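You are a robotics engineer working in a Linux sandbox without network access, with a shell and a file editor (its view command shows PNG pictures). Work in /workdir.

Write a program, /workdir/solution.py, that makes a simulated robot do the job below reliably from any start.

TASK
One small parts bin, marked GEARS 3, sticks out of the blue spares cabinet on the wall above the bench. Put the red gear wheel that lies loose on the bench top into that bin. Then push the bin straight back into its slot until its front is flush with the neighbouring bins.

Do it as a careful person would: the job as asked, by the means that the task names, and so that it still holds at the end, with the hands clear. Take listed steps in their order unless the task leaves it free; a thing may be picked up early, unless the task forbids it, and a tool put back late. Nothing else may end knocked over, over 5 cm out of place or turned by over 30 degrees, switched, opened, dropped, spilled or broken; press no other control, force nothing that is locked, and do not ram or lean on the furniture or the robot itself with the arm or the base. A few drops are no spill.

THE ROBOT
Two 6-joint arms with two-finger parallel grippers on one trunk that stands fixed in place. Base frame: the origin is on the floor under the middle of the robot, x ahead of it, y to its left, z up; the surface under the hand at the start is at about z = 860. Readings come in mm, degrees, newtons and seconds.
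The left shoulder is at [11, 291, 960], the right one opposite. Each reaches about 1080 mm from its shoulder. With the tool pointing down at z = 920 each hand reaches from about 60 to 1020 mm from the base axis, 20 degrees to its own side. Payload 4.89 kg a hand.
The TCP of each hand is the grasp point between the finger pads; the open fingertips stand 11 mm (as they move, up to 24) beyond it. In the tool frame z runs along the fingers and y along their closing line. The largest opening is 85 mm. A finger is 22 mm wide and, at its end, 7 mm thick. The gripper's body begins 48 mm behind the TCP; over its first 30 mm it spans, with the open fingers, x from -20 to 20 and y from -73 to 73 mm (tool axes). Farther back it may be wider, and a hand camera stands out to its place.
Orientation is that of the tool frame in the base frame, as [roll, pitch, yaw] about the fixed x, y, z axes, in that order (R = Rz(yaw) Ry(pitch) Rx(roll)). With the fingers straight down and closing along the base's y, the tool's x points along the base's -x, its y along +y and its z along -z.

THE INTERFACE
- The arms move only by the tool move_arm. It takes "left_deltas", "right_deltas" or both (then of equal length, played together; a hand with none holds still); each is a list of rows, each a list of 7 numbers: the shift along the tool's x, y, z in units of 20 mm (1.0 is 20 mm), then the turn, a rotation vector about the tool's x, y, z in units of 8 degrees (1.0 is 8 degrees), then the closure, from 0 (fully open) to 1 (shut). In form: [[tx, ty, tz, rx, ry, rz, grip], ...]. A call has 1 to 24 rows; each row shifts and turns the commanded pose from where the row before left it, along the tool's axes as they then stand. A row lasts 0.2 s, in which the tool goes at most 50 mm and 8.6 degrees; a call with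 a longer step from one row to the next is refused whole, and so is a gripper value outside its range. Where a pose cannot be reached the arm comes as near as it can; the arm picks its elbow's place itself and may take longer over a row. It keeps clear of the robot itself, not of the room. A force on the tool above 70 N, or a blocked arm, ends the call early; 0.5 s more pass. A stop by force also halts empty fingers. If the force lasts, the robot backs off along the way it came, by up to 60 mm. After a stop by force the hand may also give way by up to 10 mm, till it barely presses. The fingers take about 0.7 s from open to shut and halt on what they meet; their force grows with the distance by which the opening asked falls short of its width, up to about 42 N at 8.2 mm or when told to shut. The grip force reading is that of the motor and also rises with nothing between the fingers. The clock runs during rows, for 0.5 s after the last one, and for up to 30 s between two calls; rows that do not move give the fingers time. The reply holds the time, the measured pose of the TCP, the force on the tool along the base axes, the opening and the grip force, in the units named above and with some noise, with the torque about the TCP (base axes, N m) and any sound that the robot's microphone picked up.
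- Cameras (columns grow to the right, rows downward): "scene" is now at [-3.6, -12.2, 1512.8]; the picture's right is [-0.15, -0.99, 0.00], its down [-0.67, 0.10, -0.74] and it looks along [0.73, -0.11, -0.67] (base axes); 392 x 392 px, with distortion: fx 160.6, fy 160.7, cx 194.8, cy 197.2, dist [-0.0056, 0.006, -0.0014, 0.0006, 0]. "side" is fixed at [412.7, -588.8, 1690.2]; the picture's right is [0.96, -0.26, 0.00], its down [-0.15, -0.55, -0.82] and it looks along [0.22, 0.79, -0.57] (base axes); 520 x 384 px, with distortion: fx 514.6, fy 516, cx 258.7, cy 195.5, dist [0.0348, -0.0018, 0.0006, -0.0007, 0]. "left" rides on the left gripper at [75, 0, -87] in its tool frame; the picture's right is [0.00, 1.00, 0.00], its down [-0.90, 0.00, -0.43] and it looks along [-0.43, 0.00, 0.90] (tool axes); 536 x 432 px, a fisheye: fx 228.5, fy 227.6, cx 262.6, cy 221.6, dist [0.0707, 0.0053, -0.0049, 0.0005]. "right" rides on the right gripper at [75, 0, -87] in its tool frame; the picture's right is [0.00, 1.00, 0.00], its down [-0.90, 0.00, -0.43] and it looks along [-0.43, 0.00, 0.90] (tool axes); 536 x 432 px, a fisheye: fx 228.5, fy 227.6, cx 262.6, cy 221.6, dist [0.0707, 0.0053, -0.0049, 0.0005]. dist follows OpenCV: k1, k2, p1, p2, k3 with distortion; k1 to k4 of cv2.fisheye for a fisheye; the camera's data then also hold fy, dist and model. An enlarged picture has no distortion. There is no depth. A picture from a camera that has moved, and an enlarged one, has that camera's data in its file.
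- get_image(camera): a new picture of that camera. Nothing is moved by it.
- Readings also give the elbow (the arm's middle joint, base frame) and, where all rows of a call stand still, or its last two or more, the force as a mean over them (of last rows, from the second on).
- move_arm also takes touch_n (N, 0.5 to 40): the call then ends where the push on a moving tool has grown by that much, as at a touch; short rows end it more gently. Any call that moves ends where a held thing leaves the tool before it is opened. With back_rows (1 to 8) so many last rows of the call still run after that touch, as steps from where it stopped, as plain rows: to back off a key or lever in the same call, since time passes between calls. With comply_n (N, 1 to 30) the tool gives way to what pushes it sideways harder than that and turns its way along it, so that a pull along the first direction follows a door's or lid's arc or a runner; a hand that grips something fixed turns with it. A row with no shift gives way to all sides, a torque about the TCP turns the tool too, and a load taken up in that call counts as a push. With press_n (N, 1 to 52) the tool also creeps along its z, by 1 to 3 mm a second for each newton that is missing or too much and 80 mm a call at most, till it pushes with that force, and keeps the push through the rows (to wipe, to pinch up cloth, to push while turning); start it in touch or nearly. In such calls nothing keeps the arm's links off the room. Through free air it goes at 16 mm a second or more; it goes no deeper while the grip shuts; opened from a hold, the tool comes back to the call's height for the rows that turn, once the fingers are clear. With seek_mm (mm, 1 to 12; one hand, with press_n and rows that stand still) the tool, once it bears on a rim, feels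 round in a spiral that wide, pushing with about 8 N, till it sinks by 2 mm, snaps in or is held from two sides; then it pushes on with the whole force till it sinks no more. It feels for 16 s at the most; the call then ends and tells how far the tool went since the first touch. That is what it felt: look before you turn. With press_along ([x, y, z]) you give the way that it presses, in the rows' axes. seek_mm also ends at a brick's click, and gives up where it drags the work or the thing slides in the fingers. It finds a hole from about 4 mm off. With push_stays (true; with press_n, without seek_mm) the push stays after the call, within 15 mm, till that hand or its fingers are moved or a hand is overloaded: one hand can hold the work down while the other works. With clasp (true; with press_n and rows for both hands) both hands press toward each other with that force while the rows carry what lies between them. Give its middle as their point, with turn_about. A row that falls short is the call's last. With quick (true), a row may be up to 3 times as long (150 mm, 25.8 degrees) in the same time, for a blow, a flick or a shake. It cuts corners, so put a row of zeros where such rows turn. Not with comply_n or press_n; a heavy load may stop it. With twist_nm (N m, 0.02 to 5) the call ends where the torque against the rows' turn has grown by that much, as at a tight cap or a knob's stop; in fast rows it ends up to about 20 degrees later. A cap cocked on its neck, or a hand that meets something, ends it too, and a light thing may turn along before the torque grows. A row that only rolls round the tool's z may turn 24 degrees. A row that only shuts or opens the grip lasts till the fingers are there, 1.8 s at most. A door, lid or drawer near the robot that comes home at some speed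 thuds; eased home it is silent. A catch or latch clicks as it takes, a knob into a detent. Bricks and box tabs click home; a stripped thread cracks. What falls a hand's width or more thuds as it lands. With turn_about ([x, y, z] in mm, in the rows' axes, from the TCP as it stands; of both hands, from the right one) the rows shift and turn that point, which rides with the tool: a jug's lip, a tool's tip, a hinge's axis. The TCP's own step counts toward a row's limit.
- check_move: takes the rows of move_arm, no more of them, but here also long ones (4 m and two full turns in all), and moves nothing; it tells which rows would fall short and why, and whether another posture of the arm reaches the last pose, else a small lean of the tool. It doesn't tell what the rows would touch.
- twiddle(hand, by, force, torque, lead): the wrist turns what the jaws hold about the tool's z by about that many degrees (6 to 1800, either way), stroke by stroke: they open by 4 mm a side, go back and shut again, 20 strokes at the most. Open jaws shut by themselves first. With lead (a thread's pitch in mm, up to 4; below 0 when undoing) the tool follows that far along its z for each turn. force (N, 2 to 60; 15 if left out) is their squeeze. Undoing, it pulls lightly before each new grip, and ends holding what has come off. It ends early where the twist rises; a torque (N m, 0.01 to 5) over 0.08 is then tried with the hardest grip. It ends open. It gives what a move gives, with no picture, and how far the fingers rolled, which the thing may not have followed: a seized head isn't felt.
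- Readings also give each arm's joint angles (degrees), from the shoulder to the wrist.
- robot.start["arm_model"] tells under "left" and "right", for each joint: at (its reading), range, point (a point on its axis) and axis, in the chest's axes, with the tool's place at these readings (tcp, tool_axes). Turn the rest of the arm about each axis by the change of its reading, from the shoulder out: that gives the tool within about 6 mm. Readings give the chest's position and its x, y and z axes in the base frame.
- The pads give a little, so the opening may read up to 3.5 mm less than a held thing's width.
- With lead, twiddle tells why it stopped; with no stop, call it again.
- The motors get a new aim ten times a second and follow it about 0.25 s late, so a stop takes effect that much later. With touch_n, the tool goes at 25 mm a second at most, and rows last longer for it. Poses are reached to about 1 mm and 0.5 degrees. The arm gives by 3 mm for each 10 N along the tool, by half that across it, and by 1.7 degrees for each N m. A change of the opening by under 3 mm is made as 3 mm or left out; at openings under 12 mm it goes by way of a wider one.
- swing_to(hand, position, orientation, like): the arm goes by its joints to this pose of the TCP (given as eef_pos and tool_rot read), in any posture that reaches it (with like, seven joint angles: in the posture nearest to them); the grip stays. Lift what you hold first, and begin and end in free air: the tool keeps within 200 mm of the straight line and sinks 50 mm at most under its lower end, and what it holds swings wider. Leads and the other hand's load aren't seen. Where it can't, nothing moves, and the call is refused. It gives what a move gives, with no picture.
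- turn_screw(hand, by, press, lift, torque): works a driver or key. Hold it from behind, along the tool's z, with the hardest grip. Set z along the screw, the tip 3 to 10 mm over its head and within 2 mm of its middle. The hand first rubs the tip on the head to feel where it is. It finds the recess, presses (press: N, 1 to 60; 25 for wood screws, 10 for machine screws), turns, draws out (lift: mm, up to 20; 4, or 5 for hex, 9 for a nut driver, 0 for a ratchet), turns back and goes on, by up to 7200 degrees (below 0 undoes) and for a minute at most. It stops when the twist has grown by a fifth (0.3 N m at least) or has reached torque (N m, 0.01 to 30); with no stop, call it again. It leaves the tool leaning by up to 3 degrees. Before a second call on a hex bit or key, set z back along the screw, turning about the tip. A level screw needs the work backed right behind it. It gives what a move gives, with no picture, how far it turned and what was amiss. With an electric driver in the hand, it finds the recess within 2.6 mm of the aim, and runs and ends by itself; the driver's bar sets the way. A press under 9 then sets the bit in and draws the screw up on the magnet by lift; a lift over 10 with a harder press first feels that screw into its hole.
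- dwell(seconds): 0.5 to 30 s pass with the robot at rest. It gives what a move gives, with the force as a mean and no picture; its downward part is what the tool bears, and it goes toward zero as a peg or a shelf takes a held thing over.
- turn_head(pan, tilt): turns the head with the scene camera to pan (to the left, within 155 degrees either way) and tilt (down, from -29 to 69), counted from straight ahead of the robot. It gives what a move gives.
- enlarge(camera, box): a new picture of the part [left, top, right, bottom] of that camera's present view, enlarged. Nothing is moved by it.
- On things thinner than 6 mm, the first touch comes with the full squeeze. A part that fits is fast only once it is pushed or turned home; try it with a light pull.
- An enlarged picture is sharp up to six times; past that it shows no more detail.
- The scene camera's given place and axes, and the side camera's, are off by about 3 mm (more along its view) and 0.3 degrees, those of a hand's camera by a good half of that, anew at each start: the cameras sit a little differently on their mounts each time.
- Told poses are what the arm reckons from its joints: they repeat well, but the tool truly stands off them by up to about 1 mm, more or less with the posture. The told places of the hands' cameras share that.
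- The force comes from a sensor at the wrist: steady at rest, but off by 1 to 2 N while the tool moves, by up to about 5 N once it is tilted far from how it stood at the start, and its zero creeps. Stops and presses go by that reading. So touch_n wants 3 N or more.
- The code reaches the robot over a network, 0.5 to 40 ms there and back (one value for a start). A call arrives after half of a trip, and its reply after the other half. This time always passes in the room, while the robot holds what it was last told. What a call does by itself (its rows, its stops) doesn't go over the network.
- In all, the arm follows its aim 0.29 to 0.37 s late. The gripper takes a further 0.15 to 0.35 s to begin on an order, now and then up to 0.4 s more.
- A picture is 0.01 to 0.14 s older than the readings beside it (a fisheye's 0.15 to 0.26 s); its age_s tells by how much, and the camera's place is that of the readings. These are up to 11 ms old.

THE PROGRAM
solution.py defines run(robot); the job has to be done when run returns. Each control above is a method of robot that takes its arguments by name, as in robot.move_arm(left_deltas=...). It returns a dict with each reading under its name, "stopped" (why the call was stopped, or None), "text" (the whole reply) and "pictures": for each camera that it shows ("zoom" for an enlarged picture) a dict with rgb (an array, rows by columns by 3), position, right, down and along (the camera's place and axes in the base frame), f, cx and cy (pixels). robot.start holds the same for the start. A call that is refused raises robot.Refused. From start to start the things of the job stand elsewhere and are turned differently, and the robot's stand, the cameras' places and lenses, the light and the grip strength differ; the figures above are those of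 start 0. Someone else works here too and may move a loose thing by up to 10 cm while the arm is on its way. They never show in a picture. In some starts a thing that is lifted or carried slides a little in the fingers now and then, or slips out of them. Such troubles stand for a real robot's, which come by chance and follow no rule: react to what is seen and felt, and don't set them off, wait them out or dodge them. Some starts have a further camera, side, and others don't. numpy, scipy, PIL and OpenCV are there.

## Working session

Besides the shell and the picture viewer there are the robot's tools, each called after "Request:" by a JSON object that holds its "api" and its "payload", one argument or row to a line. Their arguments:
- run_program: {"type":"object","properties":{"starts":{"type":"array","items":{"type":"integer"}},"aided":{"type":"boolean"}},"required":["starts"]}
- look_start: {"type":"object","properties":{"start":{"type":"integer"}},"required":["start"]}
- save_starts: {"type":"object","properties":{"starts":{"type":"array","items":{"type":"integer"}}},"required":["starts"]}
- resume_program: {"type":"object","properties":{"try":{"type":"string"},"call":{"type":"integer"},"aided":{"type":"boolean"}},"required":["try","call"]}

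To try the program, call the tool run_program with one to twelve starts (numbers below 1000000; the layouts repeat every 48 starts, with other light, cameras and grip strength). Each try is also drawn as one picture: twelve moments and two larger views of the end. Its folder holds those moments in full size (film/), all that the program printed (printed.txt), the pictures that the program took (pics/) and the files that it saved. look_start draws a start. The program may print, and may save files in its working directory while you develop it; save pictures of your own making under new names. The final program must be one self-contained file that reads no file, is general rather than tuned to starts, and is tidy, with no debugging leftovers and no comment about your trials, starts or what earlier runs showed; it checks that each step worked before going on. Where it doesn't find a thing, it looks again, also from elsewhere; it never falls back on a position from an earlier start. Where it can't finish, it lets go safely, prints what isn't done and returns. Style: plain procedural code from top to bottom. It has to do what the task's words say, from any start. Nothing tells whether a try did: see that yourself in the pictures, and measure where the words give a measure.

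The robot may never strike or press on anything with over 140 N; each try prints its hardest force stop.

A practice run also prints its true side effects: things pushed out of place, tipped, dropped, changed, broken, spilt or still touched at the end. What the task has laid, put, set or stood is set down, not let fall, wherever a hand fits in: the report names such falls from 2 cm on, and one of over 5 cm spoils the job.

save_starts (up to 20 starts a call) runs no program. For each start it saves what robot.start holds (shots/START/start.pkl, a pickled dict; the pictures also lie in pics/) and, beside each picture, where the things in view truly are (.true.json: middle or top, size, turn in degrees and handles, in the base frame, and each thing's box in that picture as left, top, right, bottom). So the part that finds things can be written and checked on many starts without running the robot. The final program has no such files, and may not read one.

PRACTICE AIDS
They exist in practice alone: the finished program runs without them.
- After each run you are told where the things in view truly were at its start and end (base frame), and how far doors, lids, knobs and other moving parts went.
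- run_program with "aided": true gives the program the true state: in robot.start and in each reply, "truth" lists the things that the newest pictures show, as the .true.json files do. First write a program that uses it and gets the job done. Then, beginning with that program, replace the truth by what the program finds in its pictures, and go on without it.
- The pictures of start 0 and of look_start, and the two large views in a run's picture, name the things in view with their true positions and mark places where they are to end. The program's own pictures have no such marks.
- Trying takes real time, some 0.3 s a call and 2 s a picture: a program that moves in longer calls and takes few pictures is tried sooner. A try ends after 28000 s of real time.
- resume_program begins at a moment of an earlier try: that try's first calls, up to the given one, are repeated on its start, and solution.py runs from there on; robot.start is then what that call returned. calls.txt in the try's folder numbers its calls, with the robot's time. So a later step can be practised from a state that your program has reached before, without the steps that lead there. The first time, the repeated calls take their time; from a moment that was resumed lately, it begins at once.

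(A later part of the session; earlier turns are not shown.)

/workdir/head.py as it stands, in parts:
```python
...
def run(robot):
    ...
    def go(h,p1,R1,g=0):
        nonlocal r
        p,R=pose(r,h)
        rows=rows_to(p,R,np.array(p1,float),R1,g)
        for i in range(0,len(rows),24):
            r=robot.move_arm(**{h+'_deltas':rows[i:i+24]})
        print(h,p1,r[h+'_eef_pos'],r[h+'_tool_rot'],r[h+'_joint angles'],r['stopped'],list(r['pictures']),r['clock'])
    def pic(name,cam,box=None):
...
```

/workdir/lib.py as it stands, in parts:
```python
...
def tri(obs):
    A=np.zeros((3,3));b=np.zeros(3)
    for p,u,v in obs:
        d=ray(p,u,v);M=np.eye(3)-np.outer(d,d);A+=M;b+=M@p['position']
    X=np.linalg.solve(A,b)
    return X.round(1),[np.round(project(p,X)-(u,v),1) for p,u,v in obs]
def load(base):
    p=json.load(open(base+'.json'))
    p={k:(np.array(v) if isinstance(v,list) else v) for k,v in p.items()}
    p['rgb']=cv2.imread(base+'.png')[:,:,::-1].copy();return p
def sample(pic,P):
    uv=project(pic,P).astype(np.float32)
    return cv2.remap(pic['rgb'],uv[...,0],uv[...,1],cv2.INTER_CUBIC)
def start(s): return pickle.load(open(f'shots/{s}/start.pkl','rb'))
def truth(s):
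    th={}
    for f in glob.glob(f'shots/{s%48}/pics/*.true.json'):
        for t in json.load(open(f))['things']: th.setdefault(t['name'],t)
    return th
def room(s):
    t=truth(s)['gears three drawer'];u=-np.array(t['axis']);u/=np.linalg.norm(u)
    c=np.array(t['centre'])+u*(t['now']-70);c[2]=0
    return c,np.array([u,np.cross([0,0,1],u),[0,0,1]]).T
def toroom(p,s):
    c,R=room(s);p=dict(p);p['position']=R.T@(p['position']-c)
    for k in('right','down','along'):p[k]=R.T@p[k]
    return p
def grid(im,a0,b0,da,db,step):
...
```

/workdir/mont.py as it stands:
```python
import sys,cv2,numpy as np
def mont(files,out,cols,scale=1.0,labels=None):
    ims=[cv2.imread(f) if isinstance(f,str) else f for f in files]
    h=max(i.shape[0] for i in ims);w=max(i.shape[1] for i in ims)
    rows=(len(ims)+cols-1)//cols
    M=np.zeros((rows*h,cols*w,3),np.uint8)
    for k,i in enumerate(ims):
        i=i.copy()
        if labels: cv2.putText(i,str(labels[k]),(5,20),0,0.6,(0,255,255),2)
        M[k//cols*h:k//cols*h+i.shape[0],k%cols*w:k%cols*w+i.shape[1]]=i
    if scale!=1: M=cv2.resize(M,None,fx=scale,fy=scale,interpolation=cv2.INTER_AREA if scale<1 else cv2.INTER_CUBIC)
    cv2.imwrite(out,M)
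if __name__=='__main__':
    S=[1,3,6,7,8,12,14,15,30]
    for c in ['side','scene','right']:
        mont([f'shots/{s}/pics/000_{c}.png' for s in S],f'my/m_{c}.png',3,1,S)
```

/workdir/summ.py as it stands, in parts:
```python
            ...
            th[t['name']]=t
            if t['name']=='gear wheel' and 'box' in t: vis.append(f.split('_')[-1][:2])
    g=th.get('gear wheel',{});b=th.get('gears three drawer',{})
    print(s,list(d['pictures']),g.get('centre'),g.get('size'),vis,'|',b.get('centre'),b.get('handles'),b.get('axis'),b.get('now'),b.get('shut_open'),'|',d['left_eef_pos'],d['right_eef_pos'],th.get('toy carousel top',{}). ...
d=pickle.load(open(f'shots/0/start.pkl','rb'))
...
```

View /workdir/my/a.png

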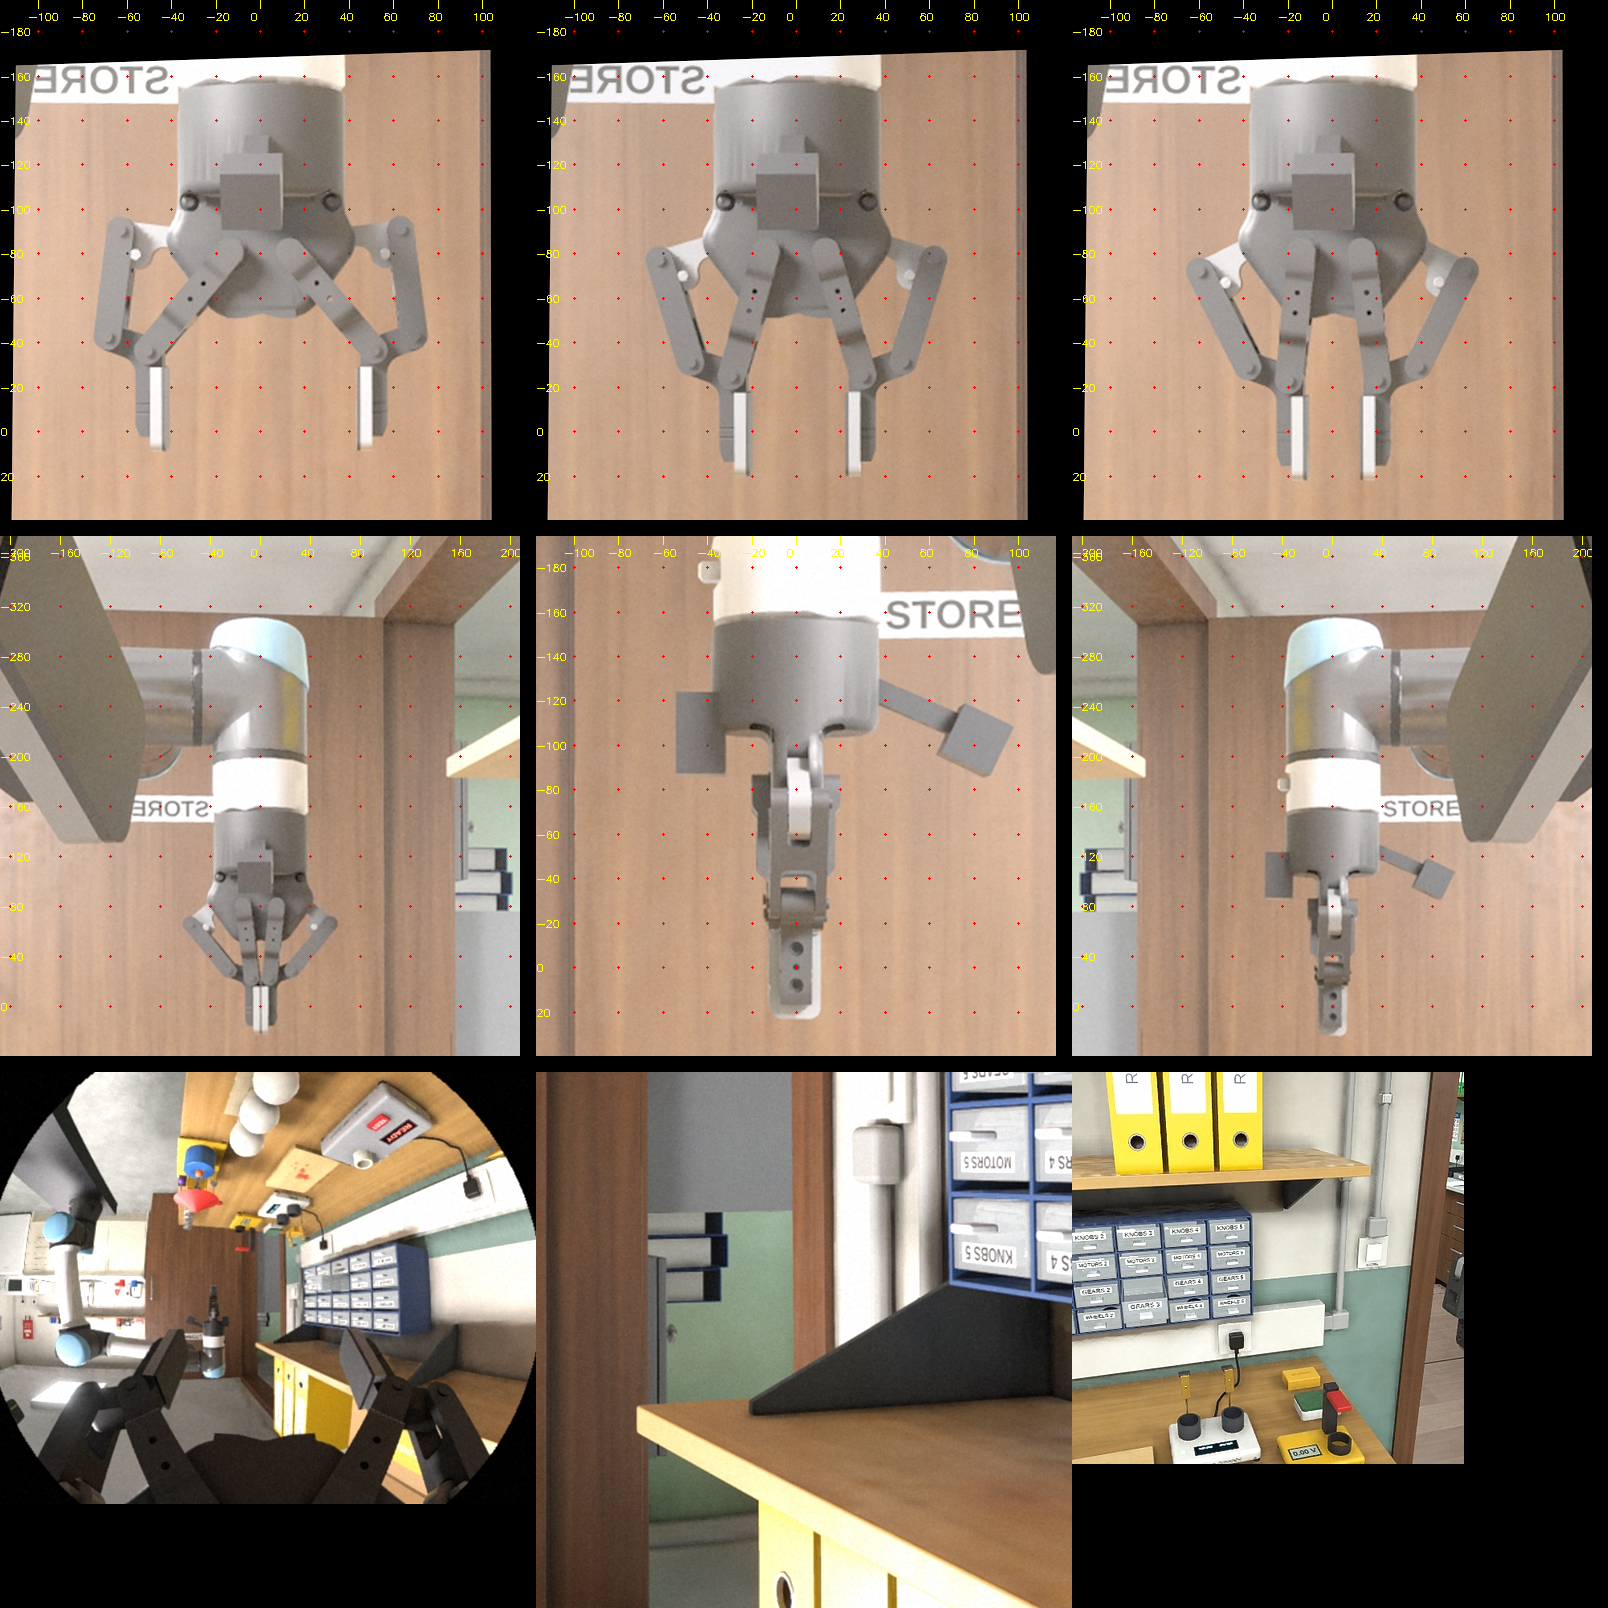

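```bash
cd /workdir; python3 - <<'E'
from lib import *
log={n:p for n,p,t,r in pickle.load(open('runs/006_start8/log.pkl','rb'))}
a,b=toroom(log['shelf'],8),toroom(log['shelf2'],8)
c=toroom(load('runs/004_start0/pics/012_zoom'),0)
print('shelf bottom',tri([(a,101,334),(b,299,103),(c,456,325)]))
print('shelf top',tri([(a,101,355),(b,299,93),(c,461,290)]))
ims=[]
Y,X=np.meshgrid(np.arange(700,-500,-1.5),np.arange(200,-600,-1.5))
for s in (0,15,14,29):
    p=toroom(start(s)['pictures']['left' if s!=15 else 'right'],s)
    im=sample(p,np.stack([X,Y,X*0+860],-1))[:,:,::-1].copy()
    if s==0:
        for k in range(36):
            c,R=room(k);g=R.T@(np.array(truth(k)['gear wheel']['centre'])-c)
            t=truth(k).get('toy carousel top')
            print(k,c.round(),g.round(), None if t is None else (R.T@(np.array(t['pivot'])-c)).round())
            q=(int((700-g[1])/1.5),int((200-g[0])/1.5));cv2.circle(im,q,8,(255,0,255),1);cv2.putText(im,str(k),q,0,.4,(255,255,255),1)
    ims.append(grid(im,700,200,-1.5,-1.5,100))
mont(ims,'my/a.png',2)
E
```

```text
shelf bottom (array([-145. , -420.2, 1403.1]), [array([-0.5, -3.3]), array([-0.1, -1.2]), array([-1.1, -1. ])])
shelf top (array([-145.4, -418.4, 1419.7]), [array([-0.2, -0.5]), array([-0.2, -0.4]), array([-0.3,  0.7])])
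0 [786.  70.   0.] [-92.  15. 864.] [-345.  110.  860.]
1 [836. 120.   0.] [-476. -193.  864.] [-337.  110.  860.]
2 [836.  20.   0.] [-345. -234.  864.] [-386.   47.  860.]
3 [ 888. -152.    0.] [-306. -136.  864.] None
4 [836. 170.   0.] [-447.  -52.  864.] [-347.  110.  860.]
5 [886. 120.   0.] [-402. -131.  864.] [-386.   74.  860.]
6 [786. 120.   0.] [-470. -102.  864.] [-386.  163.  860.]
7 [958. -11.   0.] [-342. -238.  864.] None
8 [986. -30.   0.] [-364. -175.  864.] [-455.  110.  860.]
9 [836. 120.   0.] [-323. -236.  864.] [-386.   80.  860.]
10 [886. 170.   0.] [-362. -190.  864.] [-444.  110.  860.]
11 [836.  20.   0.] [-390.   -8.  864.] [-386.  162.  860.]
12 [986. -30.   0.] [-476.   46.  864.] None
13 [886. 170.   0.] [-301. -124.  864.] None
14 [836. 170.   0.] [-427.   41.  864.] [-339.  110.  860.]
15 [836.  70.   0.] [-294.   55.  864.] [-386.   59.  860.]
16 [836. 120.   0.] [-491. -208.  864.] [-327.  110.  860.]
17 [886. 120.   0.] [-443. -115.  864.] [-341.  110.  860.]
18 [886. 120.   0.] [-357. -119.  864.] None
19 [836.  20.   0.] [-273. -178.  864.] [-386.   -1.  860.]
20 [886.  70.   0.] [-261. -154.  864.] [-386.   74.  860.]
21 [836. 120.   0.] [-493. -236.  864.] [-386.   56.  860.]
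22 [936.  20.   0.] [-348.  -60.  864.] [-430.  110.  860.]
23 [886.  70.   0.] [-466.  -71.  864.] None
24 [836. 120.   0.] [-443. -195.  864.] [-335.  110.  860.]
25 [936. 120.   0.] [-466. -329.  864.] None
26 [836.  70.   0.] [-444.   79.  864.] [-325.  110.  860.]
27 [886.  70.   0.] [-306. -108.  864.] [-331.  110.  860.]
28 [936.  20.   0.] [-315. -145.  864.] [-386.   26.  860.]
29 [836. 120.   0.] [-260.  -38.  864.] [-386.   49.  860.]
30 [786. 120.   0.] [-337.    7.  864.] [-441.   79.  919.]
31 [836. 120.   0.] [-245. -173.  864.] [-418.  110.  860.]
32 [836. 120.   0.] [-448. -344.  864.] [-386.   11.  860.]
33 [836. 120.   0.] [-294. -111.  864.] [-416.  110.  860.]
34 [936.  20.   0.] [-408.  -84.  864.] [-350.  110.  860.]
35 [886.  70.   0.] [-248.  -52.  864.] [-386.  152.  860.]
```

View /workdir/my/a.png

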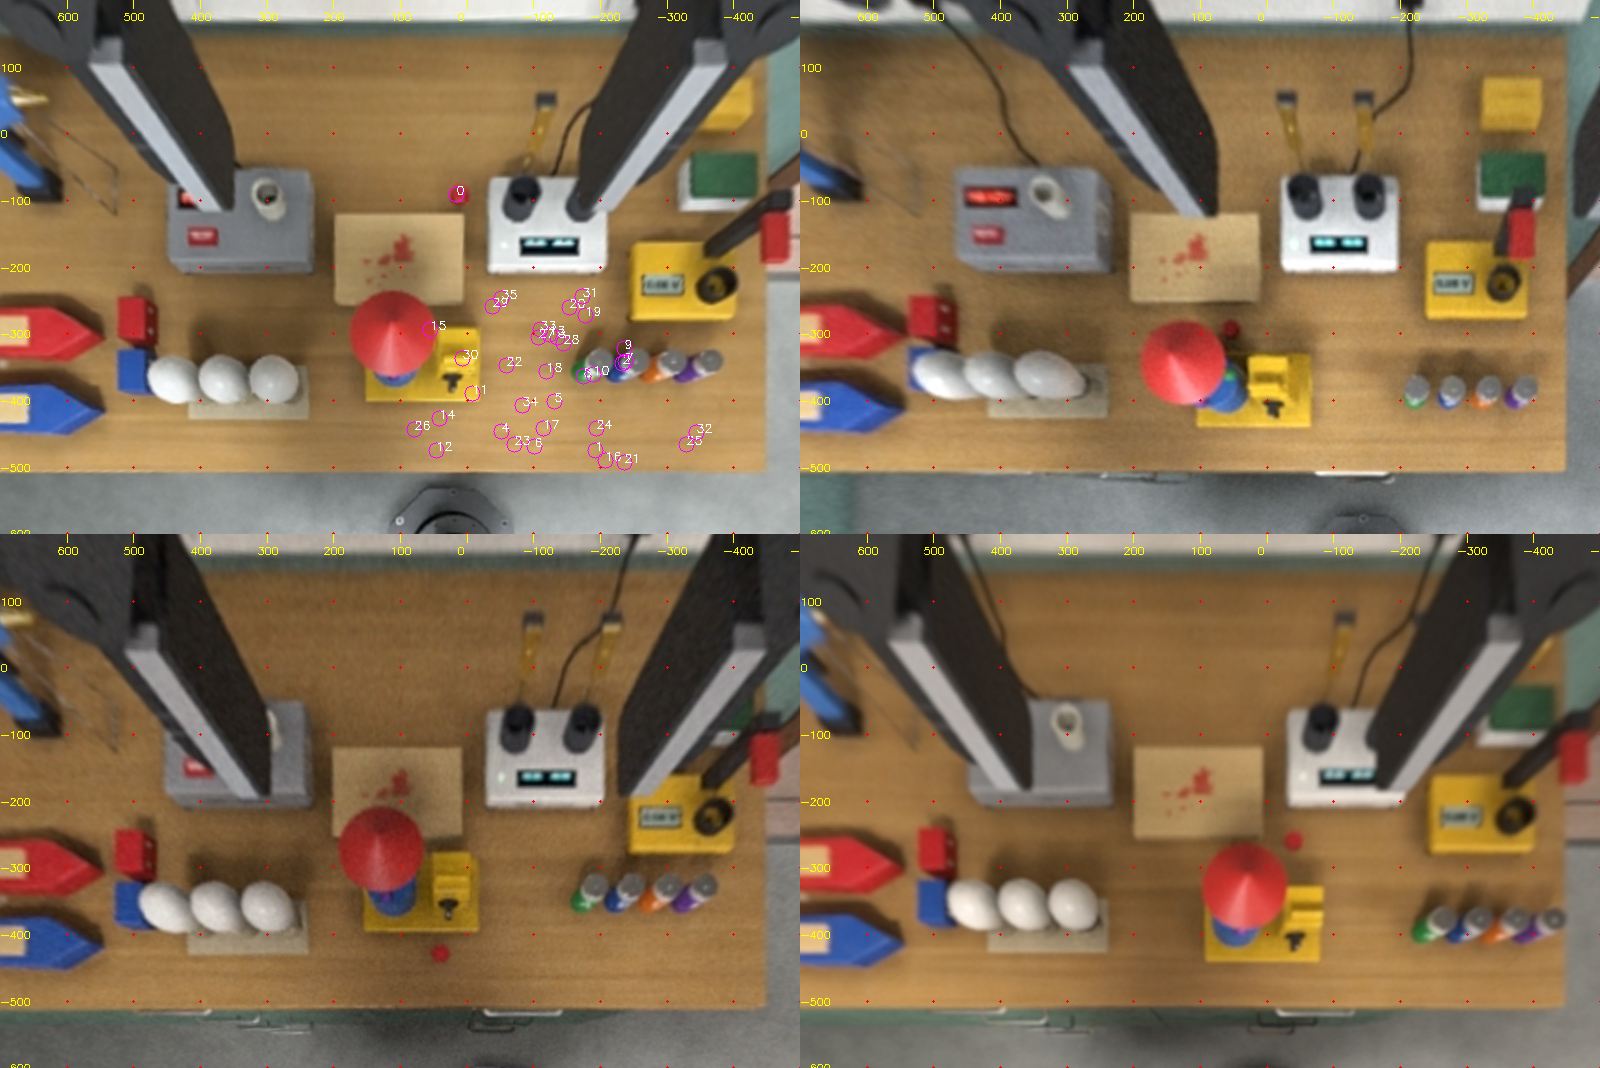

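```bash
cd /workdir; cat > solution.py <<'E'
import numpy as np, pickle, time
from scipy.spatial.transform import Rotation as Rot
def pose(r,h):
    return np.array(r[h+'_eef_pos'],float), Rot.from_euler('xyz',r[h+'_tool_rot'],degrees=True).as_matrix()
def rows_to(p,R,p1,R1,g,step=30,ang=7):
    rv=Rot.from_matrix(R.T@R1).as_rotvec()
    n=int(max(1,np.ceil(np.linalg.norm(p1-p)/step),np.ceil(np.degrees(np.linalg.norm(rv))/ang)))
    out=[];Rc=R
    for i in range(n):
        out.append([*(Rc.T@(p1-p)/n/20),*(np.degrees(rv)/n/8),g]);Rc=Rc@Rot.from_rotvec(rv/n).as_matrix()
    return [[float(x) for x in r] for r in out]
DOWN=np.diag([-1.,1,-1])
Rz=lambda a:Rot.from_euler('z',a,degrees=True).as_matrix()
Ry=lambda a:Rot.from_euler('y',a,degrees=True).as_matrix()
def run(robot):
    r=robot.start
    T={t['name']:t for t in r['truth']}
    gear=np.array(T['gear wheel']['centre']);c=np.array(T['gears three drawer']['centre'])+[30,0,0];c[2]=0
    h='right'
    def show(n): print(n,r[h+'_eef_pos'],r[h+'_force'],r[h+'_opening'],r[h+'_finger_force'],r['stopped'],r['clock'],[l for l in r['text'].split('\n') if 'sound' in l or 'heard' in l])
    def go(tip,pitch,w,step=30,hand='right',**kw):
        nonlocal r
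        p,R=pose(r,hand);R1=Ry(-pitch)@DOWN;g=1-w/85
        rows=rows_to(p,R,np.array(tip,float)-R1[:,2]*23.5,R1,g,step)+([] if kw else [[0,0,0,0,0,0,g]]*2)
        for i in range(0,len(rows),24):
            r=robot.move_arm(**{hand+'_deltas':rows[i:i+24]},**kw)
        p,R=pose(r,hand);show((p+R[:,2]*23.5-c).round(1))
        return p+R[:,2]*23.5
    def grip(w):
        nonlocal r
        r=robot.move_arm(right_deltas=[[0,0,0,0,0,0,1-w/85]]*3);show('grip')
    def pic(P=None):
        q=robot.get_image(camera=h)
        if P is not None:
            s=robot.start['pictures']['side'];d=P-s['position'];u=s['cx']+s['f']*(d@s['right'])/(d@s['along']);v=s['cy']+s['f']*(d@s['down'])/(d@s['along'])
            q=robot.enlarge(camera='side',box=[int(max(0,u-45)),int(v-35),int(min(520,u+45)),int(v+35)])
        print('   ',[(np.round(t['centre']-c).tolist(),t.get('tilt'),t.get('foot_top_z'),t.get('now')) for t in q['truth'] if t['name']=='gears three drawer' or t['name']=='gear wheel' and (abs(t['centre'][1]-c[1])<40 or t['centre'][0]<c[0])])
    go([300,450,1300],0,85,hand='left')
    k=int(gear[0])
    pp,off={484:(0,0),529:(20,5),443:(30,6),420:(0,4)}[k]
    R1=Ry(-pp)@DOWN
    tip=gear-R1[:,0]*off;tip[2]=860+11*np.sin(np.radians(pp))
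    go(tip+[0,0,200],pp,44)
    go(tip+[0,0,15],pp,44);pic()
    t=go(tip+[0,0,-8],pp,44,step=2,touch_n=4);print(r['text'])
    go(tip+[0,0,1],pp,44)
    grip(0);pic()
    go(tip+[0,0,240],pp,0);pic()
    P=40
    go(c+[-250,0,1205],P,0)
    go(c+[-74,0,1205],P,0);pic(c+[-50,0,1170])
    go(c+[-45,0,1172],P,0);pic()
    go(c+[-32,0,1168],P,0,step=2,touch_n=4)
    t=go(c+[-32,0,1140],P,0,step=1.5,touch_n=4);pic(c+[-50,0,1170])
    go(t+[0,0,2],P,0)
    grip(27);pic()
    grip(31);pic(c+[-50,0,1170])
    go(c+[-74,0,1205],P,31,step=8);pic()
    go(c+[-150,0,1205],P,31)
    go(c+[-140,0,1150],60,46);pic()
    go(c+[-95,0,1150],60,46,step=2,touch_n=3);pic()
    for x in (-80,-50,-20):
        go(c+[x,0,1150],60,46,step=4,touch_n=30)
    go(c+[5,0,1150],60,46,step=1.5,touch_n=10);pic(c+[0,0,1170])
    r=robot.dwell(seconds=1);show('dwell')
    go(c+[-150,0,1150],60,46);pic(c+[0,0,1170])
E
```

```text
(no output)
```

Request:
{"api": "run_program", "payload": {
  "starts": [5,18,17],
  "aided": true
}}

```text
start 5: the program ran to its end; ended at 57 s after 43 calls; force stops 0; side effects: none; picture: runs/007_start5/film.png
truly, at the start (base frame, mm): gear wheel middle [484.0, -11.0, 864.0], turned 29.0 degrees; gears three drawer inside top [838.0, 120.0, 1139.0], turned -90.0 degrees; gears three drawer middle [856.0, 120.0, 1151.0], slid to 100.0 (shut 0.0, open 110.0); toy carousel top middle [500.0, 194.0, 995.0], turned to -0.0 degrees (shut 0.0, open 360.0)
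truly, at the end (base frame, mm): gear wheel middle [965.0, 120.0, 1145.0], turned 36.0 degrees; gears three drawer inside top [938.0, 120.0, 1139.0], turned -90.0 degrees; gears three drawer middle [956.0, 120.0, 1151.0], slid to -0.0 (shut 0.0, open 110.0); battery charger left contact clip middle [794.0, 55.0, 990.0], turned to 100.0 degrees (shut 0.0, open 100.0); spare wheel middle [918.0, 138.0, 1091.0], turned -74.0 degrees; gear wheel middle [918.0, 46.0, 1145.0], turned -53.0 degrees; spare wheel middle [918.0, 46.0, 1091.0], turned -56.0 degrees; gear wheel middle [918.0, 230.0, 1145.0], turned -44.0 degrees; spare wheel middle [918.0, 230.0, 1091.0], turned -11.0 degrees; motors three drawer middle [956.0, 120.0, 1207.0], slid to -0.0 (shut 0.0, open 110.0); battery charger right contact clip middle [794.0, -35.0, 990.0], turned to 100.0 degrees (shut 0.0, open 100.0); wheels three drawer middle [956.0, 120.0, 1095.0], slid to 0.0 (shut 0.0, open 110.0); gears two drawer middle [956.0, 212.0, 1151.0], slid to 0.0 (shut 0.0, open 110.0); gears four drawer middle [956.0, 28.0, 1151.0], slid to -0.0 (shut 0.0, open 110.0); knobs three drawer middle [956.0, 120.0, 1263.0], slid to 0.0 (shut 0.0, open 110.0); motors two drawer middle [956.0, 212.0, 1207.0], slid to -0.0 (shut 0.0, open 110.0)
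truly, parts that move: gears three drawer slides from 0 (shut) to 110 (open) mm: 100 at the start, -0 to 100 on the way, -0 at the end; toy carousel top turns from 0 (shut) to 360 (open) degrees: -0 at the start, -0 to -0 on the way, -0 at the end; toy carousel battery lid turns from 0 (shut) to 100 (open) degrees: -0 at the start, -0 to -0 on the way, -0 at the end; toy carousel switch turns from 0 (shut) to 90 (open) degrees: 0 at the start, 0 to 0 on the way, 0 at the end; battery tester contact slide slides from 0 (shut) to 26 (open) mm: -0 at the start, -0 to -0 on the way, -0 at the end; battery charger right contact clip turns from 0 (shut) to 100 (open) degrees: 100 at the start, 100 to 100 on the way, 100 at the end; battery charger left contact clip turns from 0 (shut) to 100 (open) degrees: 100 at the start, 100 to 100 on the way, 100 at the end; battery chest top drawer slides from 0 (shut) to 400 (open) mm: 0 at the start, 0 to 0 on the way, 0 at the end
4e+03] [838.4, 120.1, 1172.4] [4.1, 1.5, -1.4] 23.5 29.9 stopped in row 12 (right hand): the force on the tool changed by as much as was asked; the commanded pose now lies on the row's line, as far along as the tool got 28.4 []
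    [([-34.0, 0.0, 1158.0], 40, [1144.0, 1171.0], None), ([-30.0, 0.0, 1151.0], None, None, 100.0)]
[-3.2500e+01  2.0000e-01  1.1564e+03] [838.4, 120.2, 1174.4] [4.1, 0.5, -2.2] 23.5 29.7 None 29.7 []
grip [838.4, 120.2, 1174.4] [4.4, 0.4, -3.0] 27.5 0.1 None 31.3 []
    [([-21.0, 0.0, 1145.0], 0, [1141.0, 1149.0], None), ([-30.0, 0.0, 1151.0], None, None, 100.0)]
grip [838.4, 120.2, 1174.4] [4.1, 0.5, -3.0] 31.7 0.0 None 32.5 []
    [([-21.0, 0.0, 1145.0], 0, [1141.0, 1149.0], None), ([-30.0, 0.0, 1151.0], None, None, 100.0)]
[-7.410e+01  4.000e-01  1.205e+03] [796.8, 120.3, 1223.0] [4.6, 0.0, -3.0] 31.7 0.0 None 35.2 []
    [([-21.0, 0.0, 1145.0], 0, [1141.0, 1149.0], None), ([-30.0, 0.0, 1151.0], None, None, 100.0)]
[-1.5030e+02  1.0000e-01  1.2051e+03] [720.5, 120.1, 1223.0] [4.5, -0.1, -2.9] 31.7 0.1 None 36.8 []
[-1.392e+02 -1.000e-01  1.150e+03] [726.5, 120.0, 1161.8] [6.8, 0.4, -3.0] 46.4 0.0 None 38.5 []
    [([-21.0, 0.0, 1145.0], 0, [1141.0, 1149.0], None), ([-30.0, 0.0, 1151.0], None, None, 100.0)]
[-1.0150e+02  1.0000e-01  1.1499e+03] [764.1, 120.1, 1161.6] [5.7, 0.3, -3.2] 46.4 0.0 stopped in row 21 (right hand): the force on the tool changed by as much as was asked; the commanded pose now lies on the row's line, as far along as the tool got 43.2 []
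    [([-21.0, 0.0, 1145.0], 0, [1141.0, 1149.0], None), ([-30.0, 0.0, 1151.0], None, None, 99.7)]
[-8.2000e+01  6.0000e-01  1.1501e+03] [783.7, 120.5, 1161.9] [2.9, -1.1, -3.2] 46.9 1.1 None 45.1 []
[-5.0000e+01  2.0000e-01  1.1501e+03] [815.7, 120.1, 1161.9] [2.7, 1.7, -3.8] 46.4 0.1 None 47.3 []
[ -19.5    0.  1150.3] [846.1, 120.0, 1162.0] [3.1, 0.7, -4.3] 46.4 0.1 None 49.5 []
[  -2.7    0.  1150.9] [863.0, 120.1, 1162.7] [0.9, -1.5, -2.6] 36.7 0.4 stopped in row 16 (right hand): the force on the tool changed by as much as was asked; the commanded pose now lies on the row's line, as far along as the tool got 53.3 []
    [([79.0, 0.0, 1145.0], 0, [1141.0, 1149.0], None), ([70.0, 0.0, 1151.0], None, None, -0.0)]
dwell [864.1, 119.4, 1161.5] [5.0, 0.8, -2.7] 46.4 0.1 None 54.8 []
[-1.5010e+02  2.0000e-01  1.1497e+03] [715.6, 120.3, 1161.5] [6.2, 0.5, -3.7] 46.4 0.2 None 56.8 []
    [([79.0, 0.0, 1145.0], 0, [1141.0, 1149.0], None), ([70.0, 0.0, 1151.0], None, None, -0.0)]

start 18: the program ran to its end; ended at 58 s after 43 calls; force stops 0; side effects: none; picture: runs/007_start18/film.png
truly, at the start (base frame, mm): gear wheel middle [529.0, 1.0, 864.0], turned -87.0 degrees; gears three drawer middle [856.0, 120.0, 1151.0], slid to 100.0 (shut 0.0, open 110.0)
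truly, at the end (base frame, mm): gear wheel middle [529.0, 1.0, 864.0], turned -87.0 degrees; gears three drawer inside top [938.0, 120.0, 1139.0], turned -90.0 degrees; gears three drawer middle [956.0, 120.0, 1151.0], slid to -0.0 (shut 0.0, open 110.0); battery charger left contact clip middle [794.0, 55.0, 990.0], turned to 100.0 degrees (shut 0.0, open 100.0); toy motor middle [918.0, 138.0, 1204.0], turned -11.0 degrees; spare wheel middle [918.0, 138.0, 1091.0], turned -74.0 degrees; toy motor middle [918.0, 46.0, 1204.0], turned -59.0 degrees; spare wheel middle [918.0, 46.0, 1091.0], turned -56.0 degrees; gear wheel middle [918.0, 230.0, 1145.0], turned -44.0 degrees; toy motor middle [918.0, 230.0, 1204.0], turned -56.0 degrees; battery charger right contact clip middle [794.0, -35.0, 990.0], turned to 100.0 degrees (shut 0.0, open 100.0); motors three drawer middle [956.0, 120.0, 1207.0], slid to -0.0 (shut 0.0, open 110.0); wheels three drawer middle [956.0, 120.0, 1095.0], slid to 0.0 (shut 0.0, open 110.0); gears two drawer middle [956.0, 212.0, 1151.0], slid to 0.0 (shut 0.0, open 110.0); gears four drawer middle [956.0, 28.0, 1151.0], slid to -0.0 (shut 0.0, open 110.0); toy carousel top middle [550.0, 230.0, 995.0], turned to -0.0 degrees (shut 0.0, open 360.0)
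truly, parts that move: gears three drawer slides from 0 (shut) to 110 (open) mm: 100 at the start, -0 to 100 on the way, -0 at the end; toy carousel battery lid turns from 0 (shut) to 100 (open) degrees: -0 at the start, -0 to -0 on the way, -0 at the end; toy carousel switch turns from 0 (shut) to 90 (open) degrees: 0 at the start, 0 to 0 on the way, 0 at the end; toy carousel top turns from 0 (shut) to 360 (open) degrees: -0 at the start, -0 to -0 on the way, -0 at the end; battery tester contact slide slides from 0 (shut) to 26 (open) mm: -0 at the start, -0 to -0 on the way, -0 at the end; battery charger right contact clip turns from 0 (shut) to 100 (open) degrees: 100 at the start, 100 to 100 on the way, 100 at the end; battery charger left contact clip turns from 0 (shut) to 100 (open) degrees: 100 at the start, 100 to 100 on the way, 100 at the end; battery chest top drawer slides from 0 (shut) to 400 (open) mm: 0 at the start, 0 to 0 on the way, 0 at the end
1 stopped in row 16 (right hand): the force on the tool changed by as much as was asked; the commanded pose now lies on the row's line, as far along as the tool got 27.9 []
    [([-357.0, -119.0, 864.0], 0, [860.0, 868.0], None), ([-30.0, 0.0, 1151.0], None, None, 100.0)]
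[-3.1700e+01 -4.0000e-01  1.1514e+03] [839.2, 119.6, 1169.4] [0.6, -0.4, 1.0] 0.0 23.3 None 29.2 []
grip [838.0, 119.6, 1173.6] [2.0, 1.7, 7.8] 26.6 0.1 None 31.1 []
    [([-357.0, -119.0, 864.0], 0, [860.0, 868.0], None), ([-30.0, 0.0, 1151.0], None, None, 100.0)]
grip [837.8, 119.3, 1173.6] [0.4, -0.5, 0.5] 31.0 0.0 None 32.9 []
    [([-357.0, -119.0, 864.0], 0, [860.0, 868.0], None), ([-30.0, 0.0, 1151.0], None, None, 100.0)]
[-7.2900e+01  8.0000e-01  1.2002e+03] [798.0, 120.8, 1218.2] [-0.1, -0.4, 1.3] 31.0 0.1 None 35.9 []
    [([-357.0, -119.0, 864.0], 0, [860.0, 868.0], None), ([-30.0, 0.0, 1151.0], None, None, 100.0)]
[-1.498e+02 -3.000e-01  1.205e+03] [721.1, 119.7, 1223.0] [0.5, -0.3, 1.4] 31.0 0.0 None 37.5 []
[-1.3990e+02 -4.0000e-01  1.1498e+03] [725.7, 119.5, 1161.5] [0.9, -0.8, 2.1] 46.1 0.0 None 39.1 []
    [([-357.0, -119.0, 864.0], 0, [860.0, 868.0], None), ([-30.0, 0.0, 1151.0], None, None, 100.0)]
[-1.0110e+02  1.0000e-01  1.1505e+03] [764.5, 120.2, 1162.2] [0.1, -1.2, 2.3] 46.1 0.1 stopped in row 22 (right hand): the force on the tool changed by as much as was asked; the commanded pose now lies on the row's line, as far along as the tool got 44.0 []
    [([-357.0, -119.0, 864.0], 0, [860.0, 868.0], None), ([-29.0, 0.0, 1151.0], None, None, 98.8)]
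[-8.1400e+01  2.0000e-01  1.1509e+03] [784.2, 120.2, 1162.6] [-1.9, -0.8, 2.9] 46.1 0.0 None 45.9 []
[-4.9300e+01  4.0000e-01  1.1505e+03] [816.3, 120.3, 1162.2] [-2.2, -1.3, 3.1] 46.1 0.7 None 48.1 []
[-1.9800e+01  1.0000e-01  1.1496e+03] [845.8, 120.0, 1161.3] [-2.8, 0.2, 3.2] 46.1 0.3 None 50.3 []
[-1.3000e+00  6.0000e-01  1.1492e+03] [864.3, 120.5, 1160.9] [-0.5, -1.0, 0.8] 46.1 0.4 stopped in row 16 (right hand): the force on the tool changed by as much as was asked; the commanded pose now lies on the row's line, as far along as the tool got 54.1 ['heard: thud']
    [([-357.0, -119.0, 864.0], 0, [860.0, 868.0], None), ([70.0, 0.0, 1151.0], None, None, -0.0)]
dwell [864.3, 120.4, 1161.1] [-0.9, -0.7, 0.5] 46.1 0.5 None 55.7 []
[-1.4970e+02 -5.0000e-01  1.1498e+03] [715.9, 119.6, 1161.5] [1.1, -1.5, 1.6] 46.1 0.0 None 57.7 []
    [([-357.0, -119.0, 864.0], 0, [860.0, 868.0], None), ([70.0, 0.0, 1151.0], None, None, -0.0)]

start 17: the program ran to its end; ended at 59 s after 43 calls; force stops 0; side effects: none; picture: runs/007_start17/film.png
truly, at the start (base frame, mm): gear wheel middle [443.0, 5.0, 864.0], turned 49.0 degrees; gears three drawer inside top [838.0, 120.0, 1139.0], turned -90.0 degrees; gears three drawer middle [856.0, 120.0, 1151.0], slid to 100.0 (shut 0.0, open 110.0); toy carousel top middle [545.0, 230.0, 995.0], turned to -0.0 degrees (shut 0.0, open 360.0)
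truly, at the end (base frame, mm): gear wheel middle [951.0, 121.0, 1145.0], turned 52.0 degrees; gears three drawer inside top [938.0, 120.0, 1139.0], turned -90.0 degrees; gears three drawer middle [956.0, 120.0, 1151.0], slid to -0.0 (shut 0.0, open 110.0); battery charger left contact clip middle [794.0, 55.0, 990.0], turned to 100.0 degrees (shut 0.0, open 100.0); spare wheel middle [918.0, 138.0, 1091.0], turned -74.0 degrees; spare wheel middle [918.0, 46.0, 1091.0], turned -56.0 degrees; battery charger right contact clip middle [794.0, -35.0, 990.0], turned to 100.0 degrees (shut 0.0, open 100.0); motors three drawer middle [956.0, 120.0, 1207.0], slid to -0.0 (shut 0.0, open 110.0); wheels three drawer middle [956.0, 120.0, 1095.0], slid to 0.0 (shut 0.0, open 110.0); gears two drawer middle [956.0, 212.0, 1151.0], slid to 0.0 (shut 0.0, open 110.0); gears four drawer middle [956.0, 28.0, 1151.0], slid to -0.0 (shut 0.0, open 110.0); toy carousel top middle [545.0, 230.0, 995.0], turned to -0.0 degrees (shut 0.0, open 360.0); knobs three drawer middle [956.0, 120.0, 1263.0], slid to 0.0 (shut 0.0, open 110.0); motors two drawer middle [956.0, 212.0, 1207.0], slid to -0.0 (shut 0.0, open 110.0); motors four drawer middle [956.0, 28.0, 1207.0], slid to -0.0 (shut 0.0, open 110.0); wheels two drawer middle [956.0, 212.0, 1095.0], slid to 0.0 (shut 0.0, open 110.0)
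truly, parts that move: gears three drawer slides from 0 (shut) to 110 (open) mm: 100 at the start, -0 to 100.2 on the way, -0 at the end; toy carousel top turns from 0 (shut) to 360 (open) degrees: -0 at the start, -0 to -0 on the way, -0 at the end; toy carousel battery lid turns from 0 (shut) to 100 (open) degrees: -0 at the start, -0 to -0 on the way, -0 at the end; toy carousel switch turns from 0 (shut) to 90 (open) degrees: 0 at the start, 0 to 0 on the way, 0 at the end; battery tester contact slide slides from 0 (shut) to 26 (open) mm: -0 at the start, -0 to -0 on the way, -0 at the end; battery charger right contact clip turns from 0 (shut) to 100 (open) degrees: 100 at the start, 100 to 100 on the way, 100 at the end; battery charger left contact clip turns from 0 (shut) to 100 (open) degrees: 100 at the start, 100 to 100 on the way, 100 at the end; battery chest top drawer slides from 0 (shut) to 400 (open) mm: 0 at the start, 0 to 0 on the way, 0 at the end
1.0], None, None, 100.0)]
[ -32.2    0.  1168. ] [838.7, 120.0, 1186.0] [-1.0, 0.6, 1.2] 24.0 21.1 None 26.3 []
[-3.2400e+01 -1.0000e-01  1.1556e+03] [838.5, 119.9, 1173.6] [-1.1, 0.6, 1.9] 24.0 20.5 stopped in row 12 (right hand): the force on the tool changed by as much as was asked; the commanded pose now lies on the row's line, as far along as the tool got 29.3 []
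    [([-37.0, 1.0, 1152.0], 10, [1145.0, 1159.0], None), ([-30.0, 0.0, 1151.0], None, None, 100.2)]
[ -32.1   -0.  1157.4] [838.8, 120.0, 1175.4] [-0.8, 0.2, 1.2] 24.0 20.8 None 30.6 []
grip [838.8, 120.0, 1175.4] [-0.8, 0.1, 1.3] 26.9 0.1 None 32.2 []
    [([-36.0, 1.0, 1145.0], 0, [1141.0, 1149.0], None), ([-30.0, 0.0, 1151.0], None, None, 100.2)]
grip [838.8, 120.0, 1175.4] [-1.1, 0.3, 1.1] 30.7 0.1 None 33.9 []
    [([-36.0, 1.0, 1145.0], 0, [1141.0, 1149.0], None), ([-30.0, 0.0, 1151.0], None, None, 100.2)]
[-7.3600e+01  3.0000e-01  1.2049e+03] [797.3, 120.3, 1222.9] [-0.4, 0.7, 1.1] 30.7 0.1 None 36.6 []
    [([-36.0, 1.0, 1145.0], 0, [1141.0, 1149.0], None), ([-30.0, 0.0, 1151.0], None, None, 100.2)]
[-1.503e+02  3.000e-01  1.205e+03] [720.6, 120.3, 1223.0] [-0.5, 0.5, 1.2] 30.7 0.0 None 38.3 []
[-1.3970e+02 -1.0000e-01  1.1503e+03] [726.0, 119.8, 1162.1] [-1.6, 0.3, 1.8] 46.3 0.1 None 40.0 []
    [([-36.0, 1.0, 1145.0], 0, [1141.0, 1149.0], None), ([-30.0, 0.0, 1151.0], None, None, 100.2)]
[-9.4800e+01 -3.0000e-01  1.1511e+03] [770.8, 119.7, 1162.8] [-3.9, 0.8, 1.9] 46.8 0.2 None 45.3 []
    [([-30.0, 1.0, 1145.0], 0, [1141.0, 1149.0], None), ([-24.0, 0.0, 1151.0], None, None, 94.0)]
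[-8.0700e+01  3.0000e-01  1.1497e+03] [784.9, 120.3, 1161.4] [-3.5, 0.4, 2.1] 46.8 1.0 None 46.8 []
[-4.9300e+01  5.0000e-01  1.1504e+03] [816.3, 120.5, 1162.1] [-3.6, 0.6, 1.4] 46.8 0.0 None 49.0 []
[-2.0100e+01  1.0000e-01  1.1505e+03] [845.6, 120.1, 1162.3] [-3.5, 1.6, 1.1] 46.3 0.0 None 51.3 []
[-9.0000e-01 -1.0000e-01  1.1502e+03] [864.7, 119.9, 1161.8] [-2.6, 0.5, 1.7] 46.8 0.2 stopped in row 17 (right hand): the force on the tool changed by as much as was asked; the commanded pose now lies on the row's line, as far along as the tool got 55.2 []
    [([65.0, 1.0, 1145.0], 0, [1141.0, 1149.0], None), ([70.0, 0.0, 1151.0], None, None, -0.0)]
dwell [864.7, 120.0, 1161.8] [-2.2, 0.1, 1.7] 46.8 0.2 None 56.7 []
[-1.4980e+02 -4.0000e-01  1.1499e+03] [715.8, 119.6, 1161.5] [-1.4, 0.7, 1.7] 46.8 0.0 None 58.8 []
    [([65.0, 1.0, 1145.0], 0, [1141.0, 1149.0], None), ([70.0, 0.0, 1151.0], None, None, -0.0)]
```

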